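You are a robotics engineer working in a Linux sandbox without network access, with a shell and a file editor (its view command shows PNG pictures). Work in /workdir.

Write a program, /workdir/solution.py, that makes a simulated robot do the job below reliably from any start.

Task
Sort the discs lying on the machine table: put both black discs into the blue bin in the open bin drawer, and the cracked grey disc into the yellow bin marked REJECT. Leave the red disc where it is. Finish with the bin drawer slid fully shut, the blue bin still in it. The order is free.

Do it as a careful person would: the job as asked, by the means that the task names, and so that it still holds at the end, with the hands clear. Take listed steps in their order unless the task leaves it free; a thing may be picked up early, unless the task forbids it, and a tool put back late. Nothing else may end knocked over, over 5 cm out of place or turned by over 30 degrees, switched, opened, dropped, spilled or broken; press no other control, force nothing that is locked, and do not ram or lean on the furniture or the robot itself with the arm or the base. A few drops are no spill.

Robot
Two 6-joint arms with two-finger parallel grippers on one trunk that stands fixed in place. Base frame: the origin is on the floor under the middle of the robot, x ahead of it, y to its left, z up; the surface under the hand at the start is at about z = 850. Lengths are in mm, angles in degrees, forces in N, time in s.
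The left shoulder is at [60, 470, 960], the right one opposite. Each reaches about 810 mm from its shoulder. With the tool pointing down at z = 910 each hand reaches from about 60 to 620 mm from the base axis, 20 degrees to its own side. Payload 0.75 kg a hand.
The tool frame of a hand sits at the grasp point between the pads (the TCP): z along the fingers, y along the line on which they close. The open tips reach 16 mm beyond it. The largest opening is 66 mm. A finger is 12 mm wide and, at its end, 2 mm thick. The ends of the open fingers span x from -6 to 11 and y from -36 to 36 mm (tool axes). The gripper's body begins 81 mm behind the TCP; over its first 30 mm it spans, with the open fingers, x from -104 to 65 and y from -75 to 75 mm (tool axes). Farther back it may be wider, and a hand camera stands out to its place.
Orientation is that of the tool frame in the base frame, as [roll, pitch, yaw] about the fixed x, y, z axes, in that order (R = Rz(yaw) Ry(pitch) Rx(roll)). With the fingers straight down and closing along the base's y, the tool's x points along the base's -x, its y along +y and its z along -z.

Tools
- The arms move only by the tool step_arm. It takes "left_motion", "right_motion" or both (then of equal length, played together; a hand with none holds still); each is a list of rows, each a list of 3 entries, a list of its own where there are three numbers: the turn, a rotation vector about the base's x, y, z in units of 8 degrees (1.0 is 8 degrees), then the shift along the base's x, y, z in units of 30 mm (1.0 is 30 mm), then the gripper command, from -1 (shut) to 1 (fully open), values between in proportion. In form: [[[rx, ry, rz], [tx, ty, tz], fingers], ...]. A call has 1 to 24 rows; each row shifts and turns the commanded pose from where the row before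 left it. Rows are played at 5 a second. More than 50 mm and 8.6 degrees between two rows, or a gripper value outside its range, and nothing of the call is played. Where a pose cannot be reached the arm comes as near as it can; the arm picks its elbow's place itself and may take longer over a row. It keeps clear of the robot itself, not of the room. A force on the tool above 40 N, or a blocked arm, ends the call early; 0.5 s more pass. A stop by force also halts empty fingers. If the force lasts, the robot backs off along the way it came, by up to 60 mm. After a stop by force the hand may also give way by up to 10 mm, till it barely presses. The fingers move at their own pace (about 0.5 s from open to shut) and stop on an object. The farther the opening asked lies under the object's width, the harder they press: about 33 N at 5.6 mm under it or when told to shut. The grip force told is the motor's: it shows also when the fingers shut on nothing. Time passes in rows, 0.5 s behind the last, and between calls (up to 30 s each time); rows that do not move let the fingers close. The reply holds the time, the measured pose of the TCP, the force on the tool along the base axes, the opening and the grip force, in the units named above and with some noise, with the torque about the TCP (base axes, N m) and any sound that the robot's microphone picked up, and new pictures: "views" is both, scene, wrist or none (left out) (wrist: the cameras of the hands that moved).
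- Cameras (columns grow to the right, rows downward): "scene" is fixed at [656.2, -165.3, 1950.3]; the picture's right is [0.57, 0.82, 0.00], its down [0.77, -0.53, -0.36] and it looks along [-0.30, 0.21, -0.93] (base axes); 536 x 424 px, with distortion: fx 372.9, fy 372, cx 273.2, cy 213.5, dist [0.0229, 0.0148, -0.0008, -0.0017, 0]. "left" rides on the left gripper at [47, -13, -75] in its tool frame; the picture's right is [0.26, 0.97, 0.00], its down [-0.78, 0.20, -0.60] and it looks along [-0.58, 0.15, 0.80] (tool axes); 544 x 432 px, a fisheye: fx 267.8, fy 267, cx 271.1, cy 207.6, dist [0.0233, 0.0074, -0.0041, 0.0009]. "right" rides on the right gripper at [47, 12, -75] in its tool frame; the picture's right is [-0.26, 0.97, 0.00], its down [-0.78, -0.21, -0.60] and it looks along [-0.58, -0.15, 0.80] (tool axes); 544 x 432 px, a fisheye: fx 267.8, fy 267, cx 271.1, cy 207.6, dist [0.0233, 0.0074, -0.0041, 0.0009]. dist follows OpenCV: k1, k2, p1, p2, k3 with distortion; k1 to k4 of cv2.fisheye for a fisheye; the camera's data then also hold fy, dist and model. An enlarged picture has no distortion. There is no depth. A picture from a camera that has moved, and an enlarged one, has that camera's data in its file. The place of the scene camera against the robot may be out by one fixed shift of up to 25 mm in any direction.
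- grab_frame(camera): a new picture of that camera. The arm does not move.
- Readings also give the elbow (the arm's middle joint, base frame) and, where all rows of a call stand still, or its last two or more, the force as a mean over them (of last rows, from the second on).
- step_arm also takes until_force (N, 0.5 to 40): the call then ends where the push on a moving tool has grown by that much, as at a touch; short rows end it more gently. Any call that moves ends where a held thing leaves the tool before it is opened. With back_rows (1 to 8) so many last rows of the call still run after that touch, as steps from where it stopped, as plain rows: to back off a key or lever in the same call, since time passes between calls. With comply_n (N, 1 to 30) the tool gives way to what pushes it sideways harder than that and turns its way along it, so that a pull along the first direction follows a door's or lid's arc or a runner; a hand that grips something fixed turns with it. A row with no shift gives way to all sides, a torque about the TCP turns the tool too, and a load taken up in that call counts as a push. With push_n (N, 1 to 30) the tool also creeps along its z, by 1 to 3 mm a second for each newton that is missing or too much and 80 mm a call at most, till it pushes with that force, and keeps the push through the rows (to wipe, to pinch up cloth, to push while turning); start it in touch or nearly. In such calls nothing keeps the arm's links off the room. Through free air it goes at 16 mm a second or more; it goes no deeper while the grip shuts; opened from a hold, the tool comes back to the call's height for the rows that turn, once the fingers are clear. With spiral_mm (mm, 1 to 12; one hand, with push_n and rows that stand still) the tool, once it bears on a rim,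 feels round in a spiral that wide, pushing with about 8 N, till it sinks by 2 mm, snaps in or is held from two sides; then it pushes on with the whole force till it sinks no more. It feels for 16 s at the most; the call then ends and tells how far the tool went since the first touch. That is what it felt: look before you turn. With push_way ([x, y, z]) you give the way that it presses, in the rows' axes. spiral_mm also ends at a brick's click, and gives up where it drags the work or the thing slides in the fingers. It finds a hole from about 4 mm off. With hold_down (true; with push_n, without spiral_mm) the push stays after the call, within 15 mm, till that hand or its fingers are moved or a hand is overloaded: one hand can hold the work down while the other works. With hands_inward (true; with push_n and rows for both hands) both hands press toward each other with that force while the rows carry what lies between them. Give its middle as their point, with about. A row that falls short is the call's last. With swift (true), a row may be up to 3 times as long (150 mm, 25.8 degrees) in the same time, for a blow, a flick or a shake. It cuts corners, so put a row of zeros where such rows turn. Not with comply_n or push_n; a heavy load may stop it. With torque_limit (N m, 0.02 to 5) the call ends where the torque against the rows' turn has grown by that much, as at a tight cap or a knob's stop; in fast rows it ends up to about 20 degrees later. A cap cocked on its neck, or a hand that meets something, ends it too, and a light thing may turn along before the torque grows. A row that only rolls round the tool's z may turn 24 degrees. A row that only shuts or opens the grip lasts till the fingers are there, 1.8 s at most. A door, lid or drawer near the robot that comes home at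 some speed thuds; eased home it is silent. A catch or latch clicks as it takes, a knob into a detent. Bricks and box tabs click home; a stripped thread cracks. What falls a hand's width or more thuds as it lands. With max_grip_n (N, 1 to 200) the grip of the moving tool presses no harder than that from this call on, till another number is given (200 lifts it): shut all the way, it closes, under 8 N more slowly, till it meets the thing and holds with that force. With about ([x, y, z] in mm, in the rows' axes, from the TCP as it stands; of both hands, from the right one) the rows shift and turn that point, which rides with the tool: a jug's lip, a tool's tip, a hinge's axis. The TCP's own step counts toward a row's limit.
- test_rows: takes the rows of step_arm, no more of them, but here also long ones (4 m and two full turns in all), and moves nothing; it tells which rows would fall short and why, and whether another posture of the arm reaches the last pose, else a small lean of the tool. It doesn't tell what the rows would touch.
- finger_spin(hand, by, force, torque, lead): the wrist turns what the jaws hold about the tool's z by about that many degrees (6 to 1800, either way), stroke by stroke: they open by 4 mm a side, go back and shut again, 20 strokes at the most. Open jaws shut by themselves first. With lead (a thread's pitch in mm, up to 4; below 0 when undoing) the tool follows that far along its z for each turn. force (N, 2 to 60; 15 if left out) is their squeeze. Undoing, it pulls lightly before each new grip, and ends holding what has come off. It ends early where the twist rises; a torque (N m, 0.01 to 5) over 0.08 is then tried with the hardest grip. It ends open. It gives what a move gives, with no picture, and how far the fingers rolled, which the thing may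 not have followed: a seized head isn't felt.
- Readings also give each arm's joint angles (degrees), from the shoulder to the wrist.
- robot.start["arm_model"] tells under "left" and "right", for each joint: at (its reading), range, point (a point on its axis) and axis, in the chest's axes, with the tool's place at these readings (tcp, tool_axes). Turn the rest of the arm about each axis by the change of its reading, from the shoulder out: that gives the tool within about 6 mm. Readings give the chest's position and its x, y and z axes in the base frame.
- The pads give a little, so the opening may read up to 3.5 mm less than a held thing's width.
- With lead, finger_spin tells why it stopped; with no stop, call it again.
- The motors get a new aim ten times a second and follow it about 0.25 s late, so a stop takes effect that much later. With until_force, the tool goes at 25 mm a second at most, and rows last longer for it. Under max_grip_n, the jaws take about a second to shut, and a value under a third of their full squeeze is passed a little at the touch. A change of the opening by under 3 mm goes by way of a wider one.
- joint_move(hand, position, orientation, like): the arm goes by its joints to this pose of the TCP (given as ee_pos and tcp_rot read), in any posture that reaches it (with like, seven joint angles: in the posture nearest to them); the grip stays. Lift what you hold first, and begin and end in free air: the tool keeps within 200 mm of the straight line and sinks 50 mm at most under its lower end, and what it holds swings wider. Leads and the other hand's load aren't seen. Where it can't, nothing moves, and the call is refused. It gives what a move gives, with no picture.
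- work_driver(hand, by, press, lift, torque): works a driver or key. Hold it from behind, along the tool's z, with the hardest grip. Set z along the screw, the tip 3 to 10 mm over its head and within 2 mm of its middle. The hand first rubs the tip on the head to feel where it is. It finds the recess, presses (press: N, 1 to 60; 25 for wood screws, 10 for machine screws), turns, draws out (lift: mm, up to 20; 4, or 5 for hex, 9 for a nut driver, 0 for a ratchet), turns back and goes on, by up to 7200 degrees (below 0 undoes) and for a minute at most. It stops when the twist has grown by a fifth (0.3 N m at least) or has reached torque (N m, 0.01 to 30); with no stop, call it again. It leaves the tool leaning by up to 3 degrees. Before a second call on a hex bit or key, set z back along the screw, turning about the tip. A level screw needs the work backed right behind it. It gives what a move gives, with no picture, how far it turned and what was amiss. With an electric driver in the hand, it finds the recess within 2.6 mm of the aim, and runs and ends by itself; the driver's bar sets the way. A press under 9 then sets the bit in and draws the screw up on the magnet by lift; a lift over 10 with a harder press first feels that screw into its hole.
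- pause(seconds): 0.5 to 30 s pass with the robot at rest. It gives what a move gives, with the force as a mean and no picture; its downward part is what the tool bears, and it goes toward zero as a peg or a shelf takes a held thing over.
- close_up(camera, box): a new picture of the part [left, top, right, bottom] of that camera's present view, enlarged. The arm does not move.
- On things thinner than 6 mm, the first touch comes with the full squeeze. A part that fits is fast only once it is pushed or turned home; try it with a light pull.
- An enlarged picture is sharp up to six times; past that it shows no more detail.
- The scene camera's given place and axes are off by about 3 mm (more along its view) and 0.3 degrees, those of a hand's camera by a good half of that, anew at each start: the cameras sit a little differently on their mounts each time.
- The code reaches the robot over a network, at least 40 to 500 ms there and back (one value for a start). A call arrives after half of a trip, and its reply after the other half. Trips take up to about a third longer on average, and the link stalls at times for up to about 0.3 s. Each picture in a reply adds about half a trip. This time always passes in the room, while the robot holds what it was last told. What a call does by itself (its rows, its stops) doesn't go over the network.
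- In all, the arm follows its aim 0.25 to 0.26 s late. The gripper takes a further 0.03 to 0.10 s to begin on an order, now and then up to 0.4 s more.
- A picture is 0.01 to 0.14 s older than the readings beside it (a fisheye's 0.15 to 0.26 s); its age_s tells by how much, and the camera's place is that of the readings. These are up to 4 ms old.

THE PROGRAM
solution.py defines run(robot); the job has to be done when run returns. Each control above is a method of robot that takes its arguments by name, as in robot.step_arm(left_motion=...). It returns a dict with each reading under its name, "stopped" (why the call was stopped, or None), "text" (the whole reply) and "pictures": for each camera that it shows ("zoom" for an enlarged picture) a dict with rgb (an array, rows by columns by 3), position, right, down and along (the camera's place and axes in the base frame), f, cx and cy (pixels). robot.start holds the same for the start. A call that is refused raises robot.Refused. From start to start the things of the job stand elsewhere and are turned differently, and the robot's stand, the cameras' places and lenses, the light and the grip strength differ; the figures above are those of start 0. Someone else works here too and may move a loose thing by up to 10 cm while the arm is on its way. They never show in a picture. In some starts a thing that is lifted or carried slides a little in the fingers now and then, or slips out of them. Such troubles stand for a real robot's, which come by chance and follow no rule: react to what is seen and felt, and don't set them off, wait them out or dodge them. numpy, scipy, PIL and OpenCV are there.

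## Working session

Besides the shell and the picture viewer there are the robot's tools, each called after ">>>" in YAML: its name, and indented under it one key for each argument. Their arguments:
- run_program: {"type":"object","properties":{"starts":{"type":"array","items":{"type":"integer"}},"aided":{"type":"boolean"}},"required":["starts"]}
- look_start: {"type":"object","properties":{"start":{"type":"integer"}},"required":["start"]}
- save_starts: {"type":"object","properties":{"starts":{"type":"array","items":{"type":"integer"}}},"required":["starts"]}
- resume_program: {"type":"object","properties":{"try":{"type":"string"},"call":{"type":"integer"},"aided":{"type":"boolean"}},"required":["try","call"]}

Start 0 reads:
clock: 0.0
left_ee_pos: [321.4, 267.9, 1128.2]
left_tcp_rot: [179.7, -0.5, -180.0]
left_ft_force: [-0.3, -0.6, 0.1]
left_moment: [-0.08, -0.01, 0.02]
left_gripper_width: 66.0
left_finger_force: 0.0
left_joint angles: [37.7, -3.8, 0.0, 81.4, 0.1, 103.0, 37.6]
left_elbow: [89.8, 446.3, 1262.1]
right_ee_pos: [300.3, -470.3, 1158.6]
right_tcp_rot: [-179.9, -0.3, -179.9]
right_ft_force: [0.0, 0.4, 0.6]
right_moment: [0.0, 0.02, 0.0]
right_gripper_width: 66.1
right_finger_force: 0.1
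right_joint angles: [0.0, -19.3, 0.0, 90.7, -0.1, 108.9, -0.1]
right_elbow: [17.9, -472.5, 1264.6]
chest position: [-0.1, 0.1, 960.0]
chest axes: [[1.0, 0.0, 0.0], [0.0, 1.0, 0.0], [0.0, 0.0, 1.0]]
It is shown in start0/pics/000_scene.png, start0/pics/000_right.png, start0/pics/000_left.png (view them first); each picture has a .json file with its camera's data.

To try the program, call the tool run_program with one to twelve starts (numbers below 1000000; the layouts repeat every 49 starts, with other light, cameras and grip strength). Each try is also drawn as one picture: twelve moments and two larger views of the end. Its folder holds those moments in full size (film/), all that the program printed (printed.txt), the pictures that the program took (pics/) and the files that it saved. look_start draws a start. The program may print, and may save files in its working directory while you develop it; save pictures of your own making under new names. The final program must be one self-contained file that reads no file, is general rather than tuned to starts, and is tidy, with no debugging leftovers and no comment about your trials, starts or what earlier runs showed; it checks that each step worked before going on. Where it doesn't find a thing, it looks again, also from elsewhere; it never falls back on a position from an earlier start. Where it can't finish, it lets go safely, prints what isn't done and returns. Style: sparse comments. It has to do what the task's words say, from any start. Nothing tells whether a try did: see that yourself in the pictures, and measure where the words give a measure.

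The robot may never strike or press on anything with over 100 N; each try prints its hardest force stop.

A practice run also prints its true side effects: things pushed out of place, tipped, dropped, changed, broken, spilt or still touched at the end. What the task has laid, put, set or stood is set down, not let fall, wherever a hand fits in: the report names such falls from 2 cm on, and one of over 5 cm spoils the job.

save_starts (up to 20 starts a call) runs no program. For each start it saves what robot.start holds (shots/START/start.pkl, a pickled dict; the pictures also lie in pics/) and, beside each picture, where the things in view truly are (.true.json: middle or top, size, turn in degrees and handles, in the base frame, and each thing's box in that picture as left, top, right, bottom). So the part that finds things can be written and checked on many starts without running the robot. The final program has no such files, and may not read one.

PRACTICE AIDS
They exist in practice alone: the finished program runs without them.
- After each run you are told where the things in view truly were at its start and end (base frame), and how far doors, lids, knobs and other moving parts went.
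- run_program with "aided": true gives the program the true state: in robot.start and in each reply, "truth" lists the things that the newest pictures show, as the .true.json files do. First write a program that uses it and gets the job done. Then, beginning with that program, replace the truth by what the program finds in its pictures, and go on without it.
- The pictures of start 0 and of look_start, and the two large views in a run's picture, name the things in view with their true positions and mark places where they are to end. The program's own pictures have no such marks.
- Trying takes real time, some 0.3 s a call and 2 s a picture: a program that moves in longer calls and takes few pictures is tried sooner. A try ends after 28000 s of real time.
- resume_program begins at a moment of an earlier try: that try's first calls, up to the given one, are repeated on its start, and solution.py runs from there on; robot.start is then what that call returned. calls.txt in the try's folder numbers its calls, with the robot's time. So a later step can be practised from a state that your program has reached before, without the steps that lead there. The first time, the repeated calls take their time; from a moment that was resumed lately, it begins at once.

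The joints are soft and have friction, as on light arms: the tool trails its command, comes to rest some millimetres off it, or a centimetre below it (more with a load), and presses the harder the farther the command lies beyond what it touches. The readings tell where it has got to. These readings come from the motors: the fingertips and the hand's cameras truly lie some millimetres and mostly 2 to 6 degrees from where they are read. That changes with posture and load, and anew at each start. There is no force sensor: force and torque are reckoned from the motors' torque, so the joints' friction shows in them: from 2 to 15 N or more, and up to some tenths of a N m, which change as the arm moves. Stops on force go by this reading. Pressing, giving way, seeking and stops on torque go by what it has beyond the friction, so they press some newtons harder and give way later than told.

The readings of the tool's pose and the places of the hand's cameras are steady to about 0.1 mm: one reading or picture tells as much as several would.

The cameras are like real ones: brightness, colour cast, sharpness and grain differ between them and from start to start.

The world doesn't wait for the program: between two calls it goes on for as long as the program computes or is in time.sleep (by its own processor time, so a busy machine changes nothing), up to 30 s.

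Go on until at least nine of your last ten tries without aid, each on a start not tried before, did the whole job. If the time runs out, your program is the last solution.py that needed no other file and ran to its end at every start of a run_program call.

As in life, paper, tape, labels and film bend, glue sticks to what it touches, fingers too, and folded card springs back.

```bash
cd /workdir; ls -laR . | head -50; for f in start0/pics/*.json; do echo $f; cat $f; echo; done; nproc; free -g; python3 -c "import cv2,scipy,numpy,sys;print(cv2.__version__,scipy.__version__,numpy.__version__,sys.version)"
```

```text
.:
total 16
drwxr-xr-x  4 agent agent 4096 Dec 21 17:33 .
drwxr-xr-x 22 root  root  4096 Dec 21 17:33 ..
drwxr-xr-x  2 agent agent 4096 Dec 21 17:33 pics
drwxr-xr-x  3 agent agent 4096 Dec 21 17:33 start0

./pics:
total 8
drwxr-xr-x 2 agent agent 4096 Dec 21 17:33 .
drwxr-xr-x 4 agent agent 4096 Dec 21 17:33 ..

./start0:
total 12
drwxr-xr-x 3 agent agent 4096 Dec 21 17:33 .
drwxr-xr-x 4 agent agent 4096 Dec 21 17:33 ..
drwxr-xr-x 2 agent agent 4096 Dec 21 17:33 pics

./start0/pics:
total 940
drwxr-xr-x 2 agent agent   4096 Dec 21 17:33 .
drwxr-xr-x 3 agent agent   4096 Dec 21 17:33 ..
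-rw-r--r-- 1 agent agent    271 Jan  1  1970 000_left.json
-rw-r--r-- 1 agent agent 313335 Jan  1  1970 000_left.png
-rw-r--r-- 1 agent agent    273 Jan  1  1970 000_right.json
-rw-r--r-- 1 agent agent 315139 Jan  1  1970 000_right.png
-rw-r--r-- 1 agent agent    275 Jan  1  1970 000_scene.json
-rw-r--r-- 1 agent agent 311078 Jan  1  1970 000_scene.png
start0/pics/000_left.json
{"position": [275.0, 254.8, 1203.2], "right": [-0.2551, 0.9669, 0.0074], "down": [0.7811, 0.2016, 0.591], "along": [0.5699, 0.1566, -0.8067], "f": 267.8, "cx": 271.1, "cy": 207.6, "fy": 267.0, "dist": [0.0233, 0.0074, -0.0041, 0.0009], "model": "fisheye", "age_s": 0.235}
start0/pics/000_right.json
{"position": [253.7, -457.7, 1234.6], "right": [0.2548, 0.967, -0.0035], "down": [0.7791, -0.2031, 0.593], "along": [0.5728, -0.1538, -0.8052], "f": 267.8, "cx": 271.1, "cy": 207.6, "fy": 267.0, "dist": [0.0233, 0.0074, -0.0041, 0.0009], "model": "fisheye", "age_s": 0.215}
start0/pics/000_scene.json
{"position": [656.2, -165.3, 1950.3], "right": [0.5663, 0.8242, 0.0], "down": [0.7675, -0.5274, -0.3645], "along": [-0.3004, 0.2064, -0.9312], "f": 372.9, "cx": 273.2, "cy": 213.5, "fy": 372.0, "dist": [0.0229, 0.0148, -0.0008, -0.0017, 0], "model": "radial", "age_s": 0.085}
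2
               total        used        free      shared  buff/cache   available
Mem:               3           0           3           0           0           3
Swap:              0           0           0
4.12.0 1.16.1 2.3.5 3.13.15 (main, Aug  5 2026, 12:25:43) [GCC 15.3.0]
```

View /workdir/start0/pics/000_scene.png

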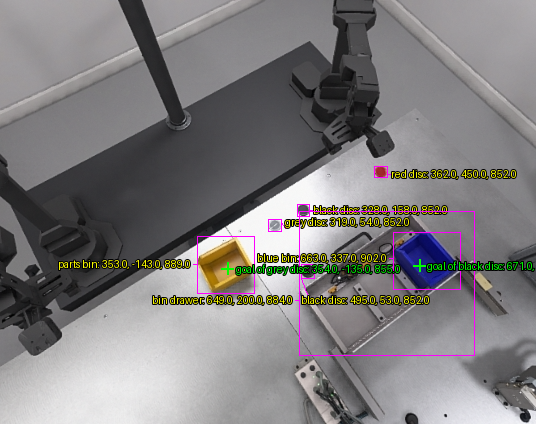

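View /workdir/start0/pics/000_right.png

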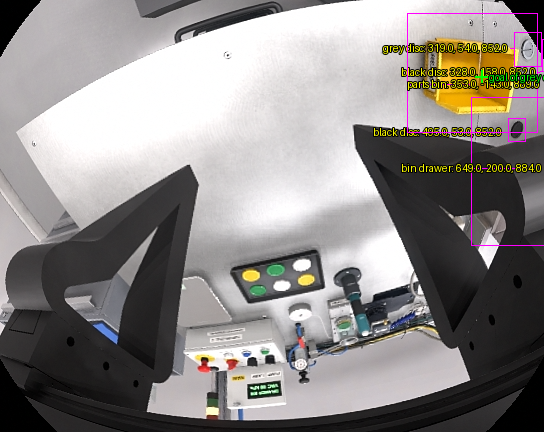

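View /workdir/start0/pics/000_left.png

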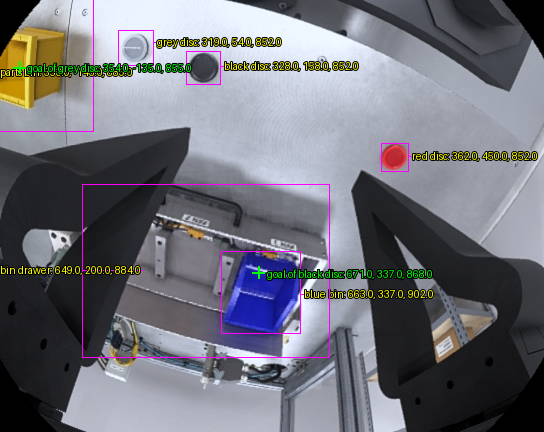

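>>> save_starts:
  starts: [0,1,2,3,4,5,6,7,8,9,10,11,12,13,14,15,16,17,18,19]

```text
shots/0: start.pkl, pics/000_scene.true.json, pics/000_right.true.json, pics/000_left.true.json
shots/1: start.pkl, pics/000_scene.true.json, pics/000_right.true.json, pics/000_left.true.json
shots/2: start.pkl, pics/000_scene.true.json, pics/000_right.true.json, pics/000_left.true.json
shots/3: start.pkl, pics/000_scene.true.json, pics/000_right.true.json, pics/000_left.true.json
shots/4: start.pkl, pics/000_scene.true.json, pics/000_right.true.json, pics/000_left.true.json
shots/5: start.pkl, pics/000_scene.true.json, pics/000_right.true.json, pics/000_left.true.json
shots/6: start.pkl, pics/000_scene.true.json, pics/000_right.true.json, pics/000_left.true.json
shots/7: start.pkl, pics/000_scene.true.json, pics/000_right.true.json, pics/000_left.true.json
shots/8: start.pkl, pics/000_scene.true.json, pics/000_right.true.json, pics/000_left.true.json
shots/9: start.pkl, pics/000_scene.true.json, pics/000_right.true.json, pics/000_left.true.json
shots/10: start.pkl, pics/000_scene.true.json, pics/000_right.true.json, pics/000_left.true.json
shots/11: start.pkl, pics/000_scene.true.json, pics/000_right.true.json, pics/000_left.true.json
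shots/12: start.pkl, pics/000_scene.true.json, pics/000_right.true.json, pics/000_left.true.json
shots/13: start.pkl, pics/000_scene.true.json, pics/000_right.true.json, pics/000_left.true.json
shots/14: start.pkl, pics/000_scene.true.json, pics/000_right.true.json, pics/000_left.true.json
shots/15: start.pkl, pics/000_scene.true.json, pics/000_right.true.json, pics/000_left.true.json
shots/16: start.pkl, pics/000_scene.true.json, pics/000_right.true.json, pics/000_left.true.json
shots/17: start.pkl, pics/000_scene.true.json, pics/000_right.true.json, pics/000_left.true.json
shots/18: start.pkl, pics/000_scene.true.json, pics/000_right.true.json, pics/000_left.true.json
shots/19: start.pkl, pics/000_scene.true.json, pics/000_right.true.json, pics/000_left.true.json
```

```bash
cd /workdir; ls -R shots/0; cat shots/0/pics/*.true.json; python3 -c "
import pickle
s=pickle.load(open('shots/0/start.pkl','rb'))
for k,v in s.items():
    if k=='pictures':
        for c,p in v.items(): print(c,{a:(b.shape if a=='rgb' else b) for a,b in p.items()})
    else: print(k,':',v)
"
```

```text
shots/0:
pics
start.pkl

shots/0/pics:
000_left.json
000_left.png
000_left.true.json
000_right.json
000_right.png
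000_right.true.json
000_scene.json
000_scene.png
000_scene.true.json
{"time_s": 0.0, "things": [{"name": "black disc", "centre": [495.0, 53.0, 852.0], "size": [40.0, 40.0, 5.0], "yaw": 77.0, "tilt": 0, "foot_top_z": [850.0, 855.0]}, {"name": "blue bin", "centre": [663.0, 337.0, 902.0], "size": [105.0, 133.0, 78.0], "yaw": -90.0, "tilt": 0, "foot_top_z": [862.0, 941.0], "box": [221, 251, 300, 333]}, {"name": "black disc", "centre": [328.0, 158.0, 852.0], "size": [40.0, 40.0, 5.0], "yaw": -112.0, "tilt": 0, "foot_top_z": [850.0, 855.0], "box": [186, 51, 220, 84]}, {"name": "grey disc", "centre": [319.0, 54.0, 852.0], "size": [40.0, 40.0, 5.0], "yaw": -84.0, "tilt": 0, "foot_top_z": [850.0, 855.0], "box": [118, 30, 153, 65]}, {"name": "parts bin", "centre": [353.0, -143.0, 889.0], "size": [105.0, 133.0, 78.0], "yaw": -5.0, "tilt": 0, "foot_top_z": [850.0, 928.0], "box": [-38, -20, 93, 131]}, {"name": "bin drawer", "centre": [649.0, 200.0, 884.0], "handles": [[500.0, 200.0, 886.0]], "moves": "slides", "axis": [-1.0, 0.0, 0.0], "now": 170.0, "shut_open": [0.0, 170.0], "box": [82, 184, 329, 357]}, {"name": "red disc", "centre": [362.0, 450.0, 852.0], "size": [40.0, 40.0, 5.0], "yaw": -90.0, "tilt": 0, "foot_top_z": [850.0, 855.0], "box": [381, 143, 408, 171]}]}{"time_s": 0.0, "things": [{"name": "black disc", "centre": [495.0, 53.0, 852.0], "size": [40.0, 40.0, 5.0], "yaw": 77.0, "tilt": 0, "foot_top_z": [850.0, 855.0], "box": [508, 118, 525, 141]}, {"name": "blue bin", "centre": [663.0, 337.0, 902.0], "size": [105.0, 133.0, 78.0], "yaw": -90.0, "tilt": 0, "foot_top_z": [862.0, 941.0]}, {"name": "black disc", "centre": [328.0, 158.0, 852.0], "size": [40.0, 40.0, 5.0], "yaw": -112.0, "tilt": 0, "foot_top_z": [850.0, 855.0], "box": [542, 39, 566, 71]}, {"name": "grey disc", "centre":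 [319.0, 54.0, 852.0], "size": [40.0, 40.0, 5.0], "yaw": -84.0, "tilt": 0, "foot_top_z": [850.0, 855.0], "box": [514, 32, 541, 66]}, {"name": "parts bin", "centre": [353.0, -143.0, 889.0], "size": [105.0, 133.0, 78.0], "yaw": -5.0, "tilt": 0, "foot_top_z": [850.0, 928.0], "box": [407, 13, 537, 132]}, {"name": "bin drawer", "centre": [649.0, 200.0, 884.0], "handles": [[500.0, 200.0, 886.0]], "moves": "slides", "axis": [-1.0, 0.0, 0.0], "now": 170.0, "shut_open": [0.0, 170.0], "box": [471, 97, 585, 245]}, {"name": "red disc", "centre": [362.0, 450.0, 852.0], "size": [40.0, 40.0, 5.0], "yaw": -90.0, "tilt": 0, "foot_top_z": [850.0, 855.0]}]}{"time_s": 0.0, "things": [{"name": "black disc", "centre": [495.0, 53.0, 852.0], "size": [40.0, 40.0, 5.0], "yaw": 77.0, "tilt": 0, "foot_top_z": [850.0, 855.0], "box": [301, 264, 314, 278]}, {"name": "blue bin", "centre": [663.0, 337.0, 902.0], "size": [105.0, 133.0, 78.0], "yaw": -90.0, "tilt": 0, "foot_top_z": [862.0, 941.0], "box": [393, 232, 460, 289]}, {"name": "black disc", "centre": [328.0, 158.0, 852.0], "size": [40.0, 40.0, 5.0], "yaw": -112.0, "tilt": 0, "foot_top_z": [850.0, 855.0], "box": [297, 204, 309, 216]}, {"name": "grey disc", "centre": [319.0, 54.0, 852.0], "size": [40.0, 40.0, 5.0], "yaw": -84.0, "tilt": 0, "foot_top_z": [850.0, 855.0], "box": [268, 219, 281, 231]}, {"name": "parts bin", "centre": [353.0, -143.0, 889.0], "size": [105.0, 133.0, 78.0], "yaw": -5.0, "tilt": 0, "foot_top_z": [850.0, 928.0], "box": [197, 236, 254, 293]}, {"name": "bin drawer", "centre": [649.0, 200.0, 884.0], "handles": [[500.0, 200.0, 886.0]], "moves": "slides", "axis": [-1.0, 0.0, 0.0], "now": 170.0, "shut_open": [0.0, 170.0], "box": [299, 211, 474, 355]}, {"name": "red disc", "centre": [362.0, 450.0, 852.0], "size": [40.0, 40.0, 5.0],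 "yaw": -90.0, "tilt": 0, "foot_top_z": [850.0, 855.0], "box": [374, 166, 387, 177]}]}stopped : None
text : clock: 0.0
left_ee_pos: [321.4, 267.9, 1128.2]
left_tcp_rot: [179.7, -0.5, -180.0]
left_ft_force: [-0.3, -0.6, 0.1]
left_moment: [-0.08, -0.01, 0.02]
left_gripper_width: 66.0
left_finger_force: 0.0
left_joint angles: [37.7, -3.8, 0.0, 81.4, 0.1, 103.0, 37.6]
left_elbow: [89.8, 446.3, 1262.1]
right_ee_pos: [300.3, -470.3, 1158.6]
right_tcp_rot: [-179.9, -0.3, -179.9]
right_ft_force: [0.0, 0.4, 0.6]
right_moment: [0.0, 0.02, 0.0]
right_gripper_width: 66.1
right_finger_force: 0.1
right_joint angles: [0.0, -19.3, 0.0, 90.7, -0.1, 108.9, -0.1]
right_elbow: [17.9, -472.5, 1264.6]
chest position: [-0.1, 0.1, 960.0]
chest axes: [[1.0, 0.0, 0.0], [0.0, 1.0, 0.0], [0.0, 0.0, 1.0]]
clock : 0.0
left_ee_pos : [321.4, 267.9, 1128.2]
left_tcp_rot : [179.7, -0.5, -180.0]
left_ft_force : [-0.3, -0.6, 0.1]
left_moment : [-0.08, -0.01, 0.02]
left_gripper_width : 66.0
left_finger_force : 0.0
left_joint angles : [37.7, -3.8, 0.0, 81.4, 0.1, 103.0, 37.6]
left_elbow : [89.8, 446.3, 1262.1]
right_ee_pos : [300.3, -470.3, 1158.6]
right_tcp_rot : [-179.9, -0.3, -179.9]
right_ft_force : [0.0, 0.4, 0.6]
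right_moment : [0.0, 0.02, 0.0]
right_gripper_width : 66.1
right_finger_force : 0.1
right_joint angles : [0.0, -19.3, 0.0, 90.7, -0.1, 108.9, -0.1]
right_elbow : [17.9, -472.5, 1264.6]
chest position : [-0.1, 0.1, 960.0]
chest axes : [[1.0, 0.0, 0.0], [0.0, 1.0, 0.0], [0.0, 0.0, 1.0]]
scene {'position': array([ 656.2, -165.3, 1950.3]), 'right': array([0.5663, 0.8242, 0.    ]), 'down': array([ 0.7675, -0.5274, -0.3645]), 'along': array([-0.3004,  0.2064, -0.9312]), 'f': 372.9, 'cx': 273.2, 'cy': 213.5, 'fy': 372.0, 'dist': array([ 0.0229,  0.0148, -0.0008, -0.0017,  0.    ]), 'model': 'radial', 'age_s': 0.085, 'rgb': (424, 536, 3)}
right {'position': array([ 253.7, -457.7, 1234.6]), 'right': array([ 0.2548,  0.967 , -0.0035]), 'down': array([ 0.7791, -0.2031,  0.593 ]), 'along': array([ 0.5728, -0.1538, -0.8052]), 'f': 267.8, 'cx': 271.1, 'cy': 207.6, 'fy': 267.0, 'dist': array([ 0.0233,  0.0074, -0.0041,  0.0009]), 'model': 'fisheye', 'age_s': 0.215, 'rgb': (432, 544, 3)}
left {'position': array([ 275. ,  254.8, 1203.2]), 'right': array([-0.2551,  0.9669,  0.0074]), 'down': array([0.7811, 0.2016, 0.591 ]), 'along': array([ 0.5699,  0.1566, -0.8067]), 'f': 267.8, 'cx': 271.1, 'cy': 207.6, 'fy': 267.0, 'dist': array([ 0.0233,  0.0074, -0.0041,  0.0009]), 'model': 'fisheye', 'age_s': 0.235, 'rgb': (432, 544, 3)}
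arm_model : {'left': {'at': [37.66, -3.79, 0.0, 81.37, 0.06, 103.02, 37.6], 'range': [[-175.0, 175.0], [-104.0, 70.0], [0.0, 0.0], [2.0, 178.0], [-175.0, 175.0], [-105.0, 126.0], [-175.0, 175.0]], 'point': [[60.0, 470.0, -48.0], [60.0, 470.0, 0.0], [60.0, 470.0, 0.0], [91.3, 445.8, 303.3], [246.0, 326.5, 346.3], [323.3, 266.8, 367.8], [322.3, 267.4, 263.1]], 'axis': [[0.0, 0.0, -1.0], [0.611, 0.7916, 0.0], [0.0, 0.0, 0.0], [0.611, 0.7916, 0.0], [-0.7731, 0.5967, -0.215], [0.6112, 0.7915, -0.0011], [0.009, -0.0055, 0.9999]], 'slides': [False, False, False, False, False, False, False], 'tcp': [321.5, 267.9, 168.1], 'tool_axes': [[-1.0, 0.0005, 0.0082], [0.0006, 1.0, 0.0055], [-0.0082, 0.0055, -1.0]]}, 'right': {'at': [0.04, -19.29, 0.0, 90.73, -0.11, 108.88, -0.14], 'range': [[-175.0, 175.0], [-104.0, 70.0], [0.0, 0.0], [2.0, 178.0], [-175.0, 175.0], [-105.0, 126.0], [-175.0, 175.0]], 'point': [[60.0, -470.0, -48.1], [60.0, -470.0, 0.0], [60.0, -470.0, 0.0], [17.1, -470.0, 302.8], [206.7, -469.9, 366.5], [301.5, -469.8, 398.3], [300.9, -470.0, 293.6]], 'axis': [[0.0, 0.0, 1.0], [-0.0007, 1.0, 0.0], [0.0, 0.0, 0.0], [-0.0007, 1.0, 0.0], [0.948, 0.0007, 0.3183], [-0.0001, 1.0, -0.0019], [-0.0056, -0.0019, -1.0]], 'slides': [False, False, False, False, False, False, False], 'tcp': [300.4, -470.2, 198.6], 'tool_axes': [[-1.0, -0.0018, 0.0048], [-0.0018, 1.0, -0.0018], [-0.0048, -0.0019, -1.0]]}}
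```

>>> save_starts:
  starts: [20,21,22,23,24,25,26,27,28,29,30,31,32,33,34]

```text
shots/20: start.pkl, pics/000_scene.true.json, pics/000_right.true.json, pics/000_left.true.json
shots/21: start.pkl, pics/000_scene.true.json, pics/000_right.true.json, pics/000_left.true.json
shots/22: start.pkl, pics/000_scene.true.json, pics/000_right.true.json, pics/000_left.true.json
shots/23: start.pkl, pics/000_scene.true.json, pics/000_right.true.json, pics/000_left.true.json
shots/24: start.pkl, pics/000_scene.true.json, pics/000_right.true.json, pics/000_left.true.json
shots/25: start.pkl, pics/000_scene.true.json, pics/000_right.true.json, pics/000_left.true.json
shots/26: start.pkl, pics/000_scene.true.json, pics/000_right.true.json, pics/000_left.true.json
shots/27: start.pkl, pics/000_scene.true.json, pics/000_right.true.json, pics/000_left.true.json
shots/28: start.pkl, pics/000_scene.true.json, pics/000_right.true.json, pics/000_left.true.json
shots/29: start.pkl, pics/000_scene.true.json, pics/000_right.true.json, pics/000_left.true.json
shots/30: start.pkl, pics/000_scene.true.json, pics/000_right.true.json, pics/000_left.true.json
shots/31: start.pkl, pics/000_scene.true.json, pics/000_right.true.json, pics/000_left.true.json
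shots/32: start.pkl, pics/000_scene.true.json, pics/000_right.true.json, pics/000_left.true.json
shots/33: start.pkl, pics/000_scene.true.json, pics/000_right.true.json, pics/000_left.true.json
shots/34: start.pkl, pics/000_scene.true.json, pics/000_right.true.json, pics/000_left.true.json
```

```bash
cd /workdir; cat > lst.py <<'E'
import json,pickle,glob,os
for i in sorted(int(x) for x in os.listdir('shots')):
    s=pickle.load(open(f'shots/{i}/start.pkl','rb'))
    t=json.load(open(f'shots/{i}/pics/000_scene.true.json'))['things']
    print(i,'L',s['left_ee_pos'],'R',s['right_ee_pos'],'cam',s['pictures']['scene']['position'],s['pictures']['scene']['along'], s['chest position'])
    print('    ',' | '.join(f"{x['name']} {[int(v) for v in x['centre']]} {x.get('yaw','')}"+(f" h{x['handles']} {x['axis']} {x['now']}" if 'handles' in x else '') for x in sorted(t,key=lambda x:x['name'])))
E
python3 lst.py
```

```text
0 L [321.4, 267.9, 1128.2] R [300.3, -470.3, 1158.6] cam [ 656.2 -165.3 1950.3] [-0.3004  0.2064 -0.9312] [-0.1, 0.1, 960.0]
     bin drawer [649, 200, 884]  h[[500.0, 200.0, 886.0]] [-1.0, 0.0, 0.0] 170.0 | black disc [495, 53, 852] 77.0 | black disc [328, 158, 852] -112.0 | blue bin [663, 337, 902] -90.0 | grey disc [319, 54, 852] -84.0 | parts bin [353, -143, 889] -5.0 | red disc [362, 450, 852] -90.0
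1 L [312.4, 324.9, 1173.1] R [300.8, -469.9, 1158.2] cam [ 628.9 -261.8 1966.6] [-0.1809  0.2925 -0.939 ] [0.0, -0.2, 960.0]
     bin drawer [699, 250, 884]  h[[550.0, 250.0, 886.0]] [-1.0, 0.0, 0.0] 170.0 | black disc [348, 237, 852] -102.0 | black disc [481, 392, 852] 125.0 | blue bin [713, 387, 902] -90.0 | grey disc [458, 156, 852] 169.0 | parts bin [485, -38, 889] -173.0 | red disc [412, 595, 852] -90.0
2 L [309.9, 173.0, 1127.9] R [280.6, -74.4, 1127.1] cam [ 485.7   40.6 1914.5] [-0.1067  0.0051 -0.9943] [-0.1, 0.0, 960.2]
     bin drawer [649, 150, 884]  h[[500.0, 150.0, 886.0]] [-1.0, 0.0, 0.0] 170.0 | black disc [440, -7, 852] -177.0 | black disc [468, 282, 852] -167.0 | blue bin [663, 287, 902] -90.0 | grey disc [302, -3, 852] -78.0 | parts bin [366, -202, 889] -65.0 | red disc [362, 434, 852] -90.0
3 L [278.7, 218.6, 1128.5] R [300.3, -469.7, 1158.7] cam [ 676.4   22.4 1951.1] [-0.2503 -0.0425 -0.9672] [-0.1, 0.2, 960.0]
     bin drawer [649, 200, 884]  h[[500.0, 200.0, 886.0]] [-1.0, 0.0, 0.0] 170.0 | black disc [331, 83, 852] 40.0 | black disc [450, 260, 852] 70.0 | blue bin [663, 337, 902] -90.0 | grey disc [337, -57, 852] -82.0 | parts bin [486, -314, 889] -14.0 | red disc [397, 400, 852] -90.0
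4 L [322.9, 266.5, 1128.6] R [300.5, -469.8, 1158.4] cam [ 677.7 -108.1 1949.2] [-0.3175  0.1282 -0.9396] [-0.0, -0.0, 960.0]
     bin drawer [649, 200, 884]  h[[500.0, 200.0, 886.0]] [-1.0, 0.0, 0.0] 170.0 | black disc [343, 84, 852] 114.0 | black disc [360, 237, 852] -162.0 | blue bin [663, 337, 902] -90.0 | grey disc [440, 16, 852] 7.0 | parts bin [368, -166, 889] 123.0 | red disc [362, 450, 852] -90.0
5 L [309.1, 174.4, 1127.7] R [286.0, -50.6, 1125.7] cam [ 628.8    8.3 1938.6] [-0.2544 -0.0452 -0.966 ] [0.1, 0.2, 960.0]
     bin drawer [649, 150, 884]  h[[500.0, 150.0, 886.0]] [-1.0, 0.0, 0.0] 170.0 | black disc [289, 12, 852] 24.0 | black disc [354, 262, 852] -161.0 | blue bin [663, 287, 902] -90.0 | grey disc [311, -107, 852] -99.0 | parts bin [363, -355, 889] -116.0 | red disc [249, 350, 852] -90.0
6 L [266.3, 115.4, 1127.8] R [270.4, -105.4, 1126.7] cam [ 287.5   38.  1978.5] [ 0.1986 -0.0724 -0.9774] [0.1, 0.0, 960.0]
     bin drawer [649, 200, 884]  h[[500.0, 200.0, 886.0]] [-1.0, 0.0, 0.0] 170.0 | black disc [449, -53, 852] -12.0 | black disc [466, 15, 852] -158.0 | blue bin [663, 337, 902] -90.0 | grey disc [359, -406, 852] 108.0 | parts bin [494, -430, 889] 89.0 | red disc [362, 217, 852] -90.0
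7 L [295.1, 197.0, 1128.3] R [300.6, -470.9, 1157.9] cam [  37.5 -173.7 1933. ] [ 0.405   0.0823 -0.9106] [0.1, -0.1, 960.1]
     bin drawer [649, 200, 884]  h[[500.0, 200.0, 886.0]] [-1.0, 0.0, 0.0] 170.0 | black disc [447, 9, 852] 62.0 | black disc [266, 325, 852] -109.0 | blue bin [663, 337, 902] -90.0 | grey disc [273, 4, 852] -127.0 | parts bin [374, -272, 889] -50.0 | red disc [315, 400, 852] -90.0
8 L [267.5, 112.7, 1126.9] R [262.8, -123.2, 1156.7] cam [ 448.4 -500.6 2305.4] [-0.0312  0.3099 -0.9502] [0.1, 0.1, 960.1]
     bin drawer [649, 200, 884]  h[[500.0, 200.0, 886.0]] [-1.0, 0.0, 0.0] 170.0 | black disc [415, -60, 852] -76.0 | black disc [478, -28, 852] 95.0 | blue bin [664, 337, 902] -90.0 | grey disc [315, -353, 852] 22.0 | parts bin [427, -469, 889] 13.0 | red disc [362, 231, 852] -90.0
9 L [355.2, 313.2, 1128.0] R [300.5, -470.3, 1158.4] cam [ 496.6 -345.9 1928.5] [-0.1029  0.3941 -0.9133] [0.0, -0.1, 960.1]
     bin drawer [649, 200, 884]  h[[500.0, 200.0, 886.0]] [-1.0, 0.0, 0.0] 170.0 | black disc [466, 48, 852] 162.0 | black disc [335, 254, 852] 107.0 | blue bin [663, 337, 902] -90.0 | grey disc [377, 4, 852] 18.0 | parts bin [404, -173, 889] 42.0 | red disc [319, 400, 852] -90.0
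10 L [291.9, 201.8, 1127.8] R [300.2, -469.8, 1158.4] cam [ 589.9   19.3 1983.8] [-0.1544 -0.0577 -0.9863] [-0.0, 0.1, 960.2]
     bin drawer [649, 200, 884]  h[[500.0, 200.0, 886.0]] [-1.0, 0.0, 0.0] 170.0 | black disc [441, 176, 852] -165.0 | black disc [458, 335, 852] 52.0 | blue bin [663, 337, 902] -90.0 | grey disc [259, -54, 852] 56.0 | parts bin [425, -130, 889] 110.0 | red disc [362, 466, 852] -90.0
11 L [275.2, 91.8, 1126.7] R [315.1, -162.8, 1127.6] cam [ 379.3 -113.5 1986.8] [ 0.0803  0.0843 -0.9932] [0.0, 0.0, 959.9]
     bin drawer [649, 200, 884]  h[[500.0, 200.0, 886.0]] [-1.0, 0.0, 0.0] 170.0 | black disc [476, -166, 852] -104.0 | black disc [271, 21, 852] 138.0 | blue bin [663, 337, 902] -90.0 | grey disc [349, -259, 852] -15.0 | parts bin [447, -405, 889] 179.0 | red disc [362, 267, 852] -90.0
12 L [259.4, 129.9, 1127.7] R [280.1, -76.9, 1126.8] cam [ 690.2 -126.4 1959.1] [-0.1905  0.1458 -0.9708] [0.0, -0.1, 959.9]
     bin drawer [699, 250, 884]  h[[550.0, 250.0, 886.0]] [-1.0, 0.0, 0.0] 170.0 | black disc [515, -121, 852] 27.0 | black disc [376, 243, 852] -81.0 | blue bin [713, 387, 902] -90.0 | grey disc [397, -134, 852] 165.0 | parts bin [486, -354, 889] -29.0 | red disc [412, 318, 852] -90.0
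13 L [286.8, 207.9, 1127.7] R [278.2, -83.2, 1126.3] cam [ 567.3  164.6 1879.2] [-0.1518 -0.0794 -0.9852] [-0.1, 0.0, 959.8]
     bin drawer [649, 200, 884]  h[[500.0, 200.0, 886.0]] [-1.0, 0.0, 0.0] 170.0 | black disc [314, -12, 852] -117.0 | black disc [470, 157, 852] 39.0 | blue bin [664, 337, 902] -90.0 | grey disc [359, -121, 852] 133.0 | parts bin [483, -70, 889] -95.0 | red disc [312, 400, 852] -90.0
14 L [296.7, 295.2, 1173.1] R [286.1, -51.5, 1126.2] cam [ 633.7  119.2 1898.7] [-0.2326 -0.0856 -0.9688] [0.0, -0.0, 960.0]
     bin drawer [649, 200, 884]  h[[500.0, 200.0, 886.0]] [-1.0, 0.0, 0.0] 170.0 | black disc [349, 103, 852] -6.0 | black disc [261, 324, 852] 83.0 | blue bin [664, 337, 902] -90.0 | grey disc [459, 66, 852] -90.0 | parts bin [444, -229, 889] 21.0 | red disc [362, 502, 852] -90.0
15 L [295.8, 195.1, 1127.8] R [284.3, -59.5, 1126.7] cam [ 504.8   24.7 2289.4] [-0.0802  0.0457 -0.9957] [0.0, -0.0, 960.1]
     bin drawer [699, 200, 884]  h[[550.0, 200.0, 886.0]] [-1.0, 0.0, 0.0] 170.0 | black disc [436, 154, 852] 98.0 | black disc [447, 218, 852] 152.0 | blue bin [714, 337, 902] -90.0 | grey disc [303, 38, 852] -163.0 | parts bin [415, -195, 889] 92.0 | red disc [338, 400, 852] -90.0
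16 L [265.9, 116.7, 1153.7] R [259.0, -128.7, 1127.7] cam [ 415.2  140.6 1960.7] [-0.0094 -0.1148 -0.9933] [-0.1, -0.1, 959.9]
     bin drawer [649, 200, 884]  h[[500.0, 200.0, 886.0]] [-1.0, 0.0, 0.0] 170.0 | black disc [414, -94, 852] 62.0 | black disc [330, -100, 852] -24.0 | blue bin [663, 337, 902] -90.0 | grey disc [291, -343, 852] 159.0 | parts bin [456, -293, 889] -171.0 | red disc [362, 226, 852] -90.0
17 L [320.2, 270.3, 1128.5] R [281.8, -71.6, 1127.0] cam [ 505.  -79. 1981.] [-0.0785  0.1821 -0.9801] [0.1, 0.0, 960.1]
     bin drawer [649, 200, 884]  h[[500.0, 200.0, 886.0]] [-1.0, 0.0, 0.0] 170.0 | black disc [349, 170, 852] -128.0 | black disc [447, 256, 852] -72.0 | blue bin [664, 337, 902] -90.0 | grey disc [275, -111, 852] 8.0 | parts bin [407, -340, 889] 152.0 | red disc [313, 400, 852] -90.0
18 L [264.5, 120.0, 1127.7] R [265.4, -117.8, 1127.3] cam [ 560.4   39.7 1996.6] [-0.1222 -0.0733 -0.9898] [-0.1, -0.0, 959.9]
     bin drawer [649, 200, 884]  h[[500.0, 200.0, 886.0]] [-1.0, 0.0, 0.0] 170.0 | black disc [391, -169, 852] -96.0 | black disc [389, -17, 852] 142.0 | blue bin [664, 337, 902] -90.0 | grey disc [335, -249, 852] -142.0 | parts bin [437, -453, 889] -166.0 | red disc [362, 201, 852] -90.0
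19 L [272.9, 226.9, 1163.0] R [281.9, -68.2, 1126.4] cam [ 633.  -261.9 1876.2] [-0.2316  0.2761 -0.9328] [0.2, 0.1, 960.2]
     bin drawer [649, 200, 884]  h[[500.0, 200.0, 886.0]] [-1.0, 0.0, 0.0] 170.0 | black disc [471, 114, 852] 169.0 | black disc [413, 199, 852] -37.0 | blue bin [664, 337, 902] -90.0 | grey disc [387, 20, 852] 80.0 | parts bin [411, -260, 889] -162.0 | red disc [423, 400, 852] -90.0
20 L [259.1, 130.3, 1128.1] R [275.2, -91.9, 1127.3] cam [ 624.6  179.3 1946.6] [-0.2073 -0.1495 -0.9668] [-0.0, 0.1, 960.1]
     bin drawer [649, 200, 884]  h[[500.0, 200.0, 886.0]] [-1.0, 0.0, 0.0] 170.0 | black disc [345, -4, 852] -121.0 | black disc [281, 73, 852] -58.0 | blue bin [663, 337, 902] -90.0 | grey disc [464, -272, 852] 85.0 | parts bin [346, -393, 889] 94.0 | red disc [362, 244, 852] -90.0
21 L [288.4, 206.4, 1128.2] R [283.1, -65.2, 1126.6] cam [ 644.5  -31.5 1883.4] [-0.2301  0.1156 -0.9663] [0.0, -0.0, 960.0]
     bin drawer [649, 200, 884]  h[[500.0, 200.0, 886.0]] [-1.0, 0.0, 0.0] 170.0 | black disc [491, -46, 852] -29.0 | black disc [443, 196, 852] 79.0 | blue bin [663, 337, 902] -90.0 | grey disc [408, -109, 852] 40.0 | parts bin [451, -229, 889] -2.0 | red disc [415, 400, 852] -90.0
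22 L [273.3, 98.5, 1127.3] R [266.6, -115.0, 1156.3] cam [ 547.4 -432.6 1910.1] [-0.0821  0.34   -0.9368] [-0.0, -0.1, 959.9]
     bin drawer [699, 150, 884]  h[[550.0, 150.0, 886.0]] [-1.0, 0.0, 0.0] 170.0 | black disc [529, -106, 852] -111.0 | black disc [405, 169, 852] 5.0 | blue bin [713, 287, 902] -90.0 | grey disc [464, -281, 852] 142.0 | parts bin [514, -453, 889] -11.0 | red disc [412, 257, 852] -90.0
23 L [317.0, 273.7, 1128.5] R [300.4, -469.9, 1158.5] cam [ 354.2 -362.4 1912. ] [ 0.053   0.4588 -0.887 ] [-0.0, 0.1, 960.0]
     bin drawer [649, 200, 884]  h[[500.0, 200.0, 886.0]] [-1.0, 0.0, 0.0] 170.0 | black disc [404, 44, 852] 141.0 | black disc [350, 296, 852] -52.0 | blue bin [663, 337, 902] -90.0 | grey disc [467, 36, 852] 80.0 | parts bin [462, -196, 889] -162.0 | red disc [441, 400, 852] -90.0
24 L [287.6, 303.9, 1178.6] R [300.1, -470.1, 1158.4] cam [ 429.   271.7 1948.8] [-0.088  -0.2099 -0.9738] [-0.3, -0.0, 959.9]
     bin drawer [649, 200, 884]  h[[500.0, 200.0, 886.0]] [-1.0, 0.0, 0.0] 170.0 | black disc [273, 188, 852] -164.0 | black disc [473, 387, 852] -172.0 | blue bin [663, 337, 902] -90.0 | grey disc [370, -26, 852] -11.0 | parts bin [368, -151, 889] 150.0 | red disc [362, 489, 852] -90.0
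25 L [269.4, 109.1, 1127.2] R [271.5, -103.2, 1151.7] cam [ 609.2  -18.  1912.9] [-0.2068  0.0383 -0.9776] [-0.1, 0.1, 960.1]
     bin drawer [649, 150, 884]  h[[500.0, 150.0, 886.0]] [-1.0, 0.0, 0.0] 170.0 | black disc [493, -53, 852] 38.0 | black disc [435, 81, 852] 27.0 | blue bin [663, 287, 902] -90.0 | grey disc [397, -60, 852] 73.0 | parts bin [484, -312, 889] -121.0 | red disc [466, 350, 852] -90.0
26 L [371.6, 344.5, 1127.7] R [300.5, -470.3, 1158.4] cam [ 447.8 -170.6 2011.1] [-0.0273  0.242  -0.9699] [-0.0, -0.1, 959.7]
     bin drawer [649, 200, 884]  h[[500.0, 200.0, 886.0]] [-1.0, 0.0, 0.0] 170.0 | black disc [354, 133, 852] -29.0 | black disc [312, 467, 852] -161.0 | blue bin [663, 337, 902] -90.0 | grey disc [422, -38, 852] -44.0 | parts bin [430, -177, 889] -69.0 | red disc [362, 540, 852] -90.0
27 L [279.1, 218.2, 1128.4] R [281.9, -69.9, 1126.6] cam [ 698.6   11.9 1861.8] [-0.3026  0.0899 -0.9489] [-0.0, 0.2, 960.0]
     bin drawer [649, 200, 884]  h[[500.0, 200.0, 886.0]] [-1.0, 0.0, 0.0] 170.0 | black disc [352, 143, 852] 66.0 | black disc [473, 171, 852] 172.0 | blue bin [664, 337, 902] -90.0 | grey disc [439, -36, 852] -31.0 | parts bin [571, -200, 889] -90.0 | red disc [452, 400, 852] -90.0
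28 L [263.9, 122.2, 1127.3] R [268.3, -109.7, 1126.9] cam [ 635.2  235.3 1928.3] [-0.2094 -0.2516 -0.9449] [0.0, 0.1, 960.0]
     bin drawer [649, 200, 884]  h[[500.0, 200.0, 886.0]] [-1.0, 0.0, 0.0] 170.0 | black disc [313, 36, 852] -91.0 | black disc [346, -27, 852] 161.0 | blue bin [663, 337, 902] -90.0 | grey disc [318, -347, 852] 123.0 | parts bin [458, -402, 889] 128.0 | red disc [362, 231, 852] -90.0
29 L [293.4, 199.2, 1127.9] R [267.6, -112.6, 1126.8] cam [ 674.1 -151.9 1931.7] [-0.2409  0.1757 -0.9545] [-0.0, -0.1, 960.1]
     bin drawer [649, 200, 884]  h[[500.0, 200.0, 886.0]] [-1.0, 0.0, 0.0] 170.0 | black disc [296, -21, 852] 172.0 | black disc [255, 142, 852] 118.0 | blue bin [663, 337, 902] -90.0 | grey disc [437, -203, 852] -56.0 | parts bin [456, -342, 889] 48.0 | red disc [362, 354, 852] -90.0
30 L [260.1, 129.9, 1128.0] R [280.9, -72.7, 1126.6] cam [ 703.5  161.5 2262.3] [-0.1629 -0.1311 -0.9779] [0.2, -0.1, 960.0]
     bin drawer [699, 200, 884]  h[[550.0, 200.0, 886.0]] [-1.0, 0.0, 0.0] 170.0 | black disc [412, -16, 852] 150.0 | black disc [315, 234, 852] -123.0 | blue bin [713, 337, 902] -90.0 | grey disc [497, -94, 852] 49.0 | parts bin [521, -278, 889] 66.0 | red disc [412, 368, 852] -90.0
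31 L [282.7, 213.5, 1128.0] R [286.6, -49.9, 1128.2] cam [ 613.9 -174.  1887.1] [-0.2102  0.2126 -0.9543] [-0.1, 0.1, 959.9]
     bin drawer [649, 200, 884]  h[[500.0, 200.0, 886.0]] [-1.0, 0.0, 0.0] 170.0 | black disc [299, 86, 852] 171.0 | black disc [454, 213, 852] 162.0 | blue bin [663, 337, 902] -90.0 | grey disc [400, 76, 852] -110.0 | parts bin [387, -229, 889] 115.0 | red disc [362, 454, 852] -90.0
32 L [292.0, 201.6, 1127.8] R [300.6, -469.9, 1157.9] cam [ 527.4   74.9 1967.8] [-0.0987 -0.1028 -0.9898] [-0.0, -0.0, 959.9]
     bin drawer [699, 200, 884]  h[[550.0, 200.0, 886.0]] [-1.0, 0.0, 0.0] 170.0 | black disc [455, 228, 852] 10.0 | black disc [473, 332, 852] -169.0 | blue bin [713, 337, 902] -90.0 | grey disc [509, -13, 852] 102.0 | parts bin [452, -236, 889] 149.0 | red disc [412, 444, 852] -90.0
33 L [277.5, 220.7, 1128.2] R [300.9, -469.6, 1158.2] cam [ 571.5  -83.8 1995. ] [-0.1147  0.1013 -0.9882] [0.2, -0.1, 960.0]
     bin drawer [699, 250, 884]  h[[550.0, 250.0, 886.0]] [-1.0, 0.0, 0.0] 170.0 | black disc [506, 117, 852] 13.0 | black disc [399, 248, 852] 148.0 | blue bin [704, 378, 902] 88.0 | grey disc [341, -43, 852] 31.0 | parts bin [481, -246, 889] -175.0 | red disc [412, 365, 852] -90.0
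34 L [281.7, 215.4, 1164.2] R [281.8, -69.6, 1126.2] cam [ 566.8   -2.5 1943.1] [-0.1926  0.0457 -0.9802] [0.1, -0.0, 959.7]
     bin drawer [649, 200, 884]  h[[500.0, 200.0, 886.0]] [-1.0, 0.0, 0.0] 170.0 | black disc [368, 152, 852] -63.0 | black disc [467, 195, 852] -171.0 | blue bin [664, 337, 902] -90.0 | grey disc [436, -63, 852] -21.0 | parts bin [465, -309, 889] 25.0 | red disc [362, 339, 852] -90.0
```

```bash
cd /workdir; mkdir -p v; cat > mont.py <<'E'
import sys,cv2,numpy as np
def mont(files,out,cols=3,scale=1.0,labels=None):
    ims=[]
    for k,f in enumerate(files):
        im=cv2.imread(f) if isinstance(f,str) else f.copy()
        if scale!=1: im=cv2.resize(im,None,fx=scale,fy=scale,interpolation=cv2.INTER_CUBIC if scale>1 else cv2.INTER_AREA)
        cv2.putText(im,labels[k] if labels else (f[-28:] if isinstance(f,str) else str(k)),(3,14),0,0.45,(0,255,255),1)
        ims.append(im)
    h=max(i.shape[0] for i in ims);w=max(i.shape[1] for i in ims)
    rows=(len(ims)+cols-1)//cols
    M=np.zeros((rows*h,cols*w,3),np.uint8)
    for k,i in enumerate(ims): M[k//cols*h:k//cols*h+i.shape[0],k%cols*w:k%cols*w+i.shape[1]]=i
    cv2.imwrite(out,M)
if __name__=='__main__':
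    mont(sys.argv[4:],sys.argv[1],int(sys.argv[2]),float(sys.argv[3]))
E
python3 mont.py v/a.png 3 1 $(for i in 0 1 2 3 4 5 6 7 8; do echo shots/$i/pics/000_scene.png; done)
python3 mont.py v/b.png 3 1 $(for i in 0 1 2 3 4 5 6 7 8; do echo shots/$i/pics/000_left.png; done)
```

```text
(no output)
```

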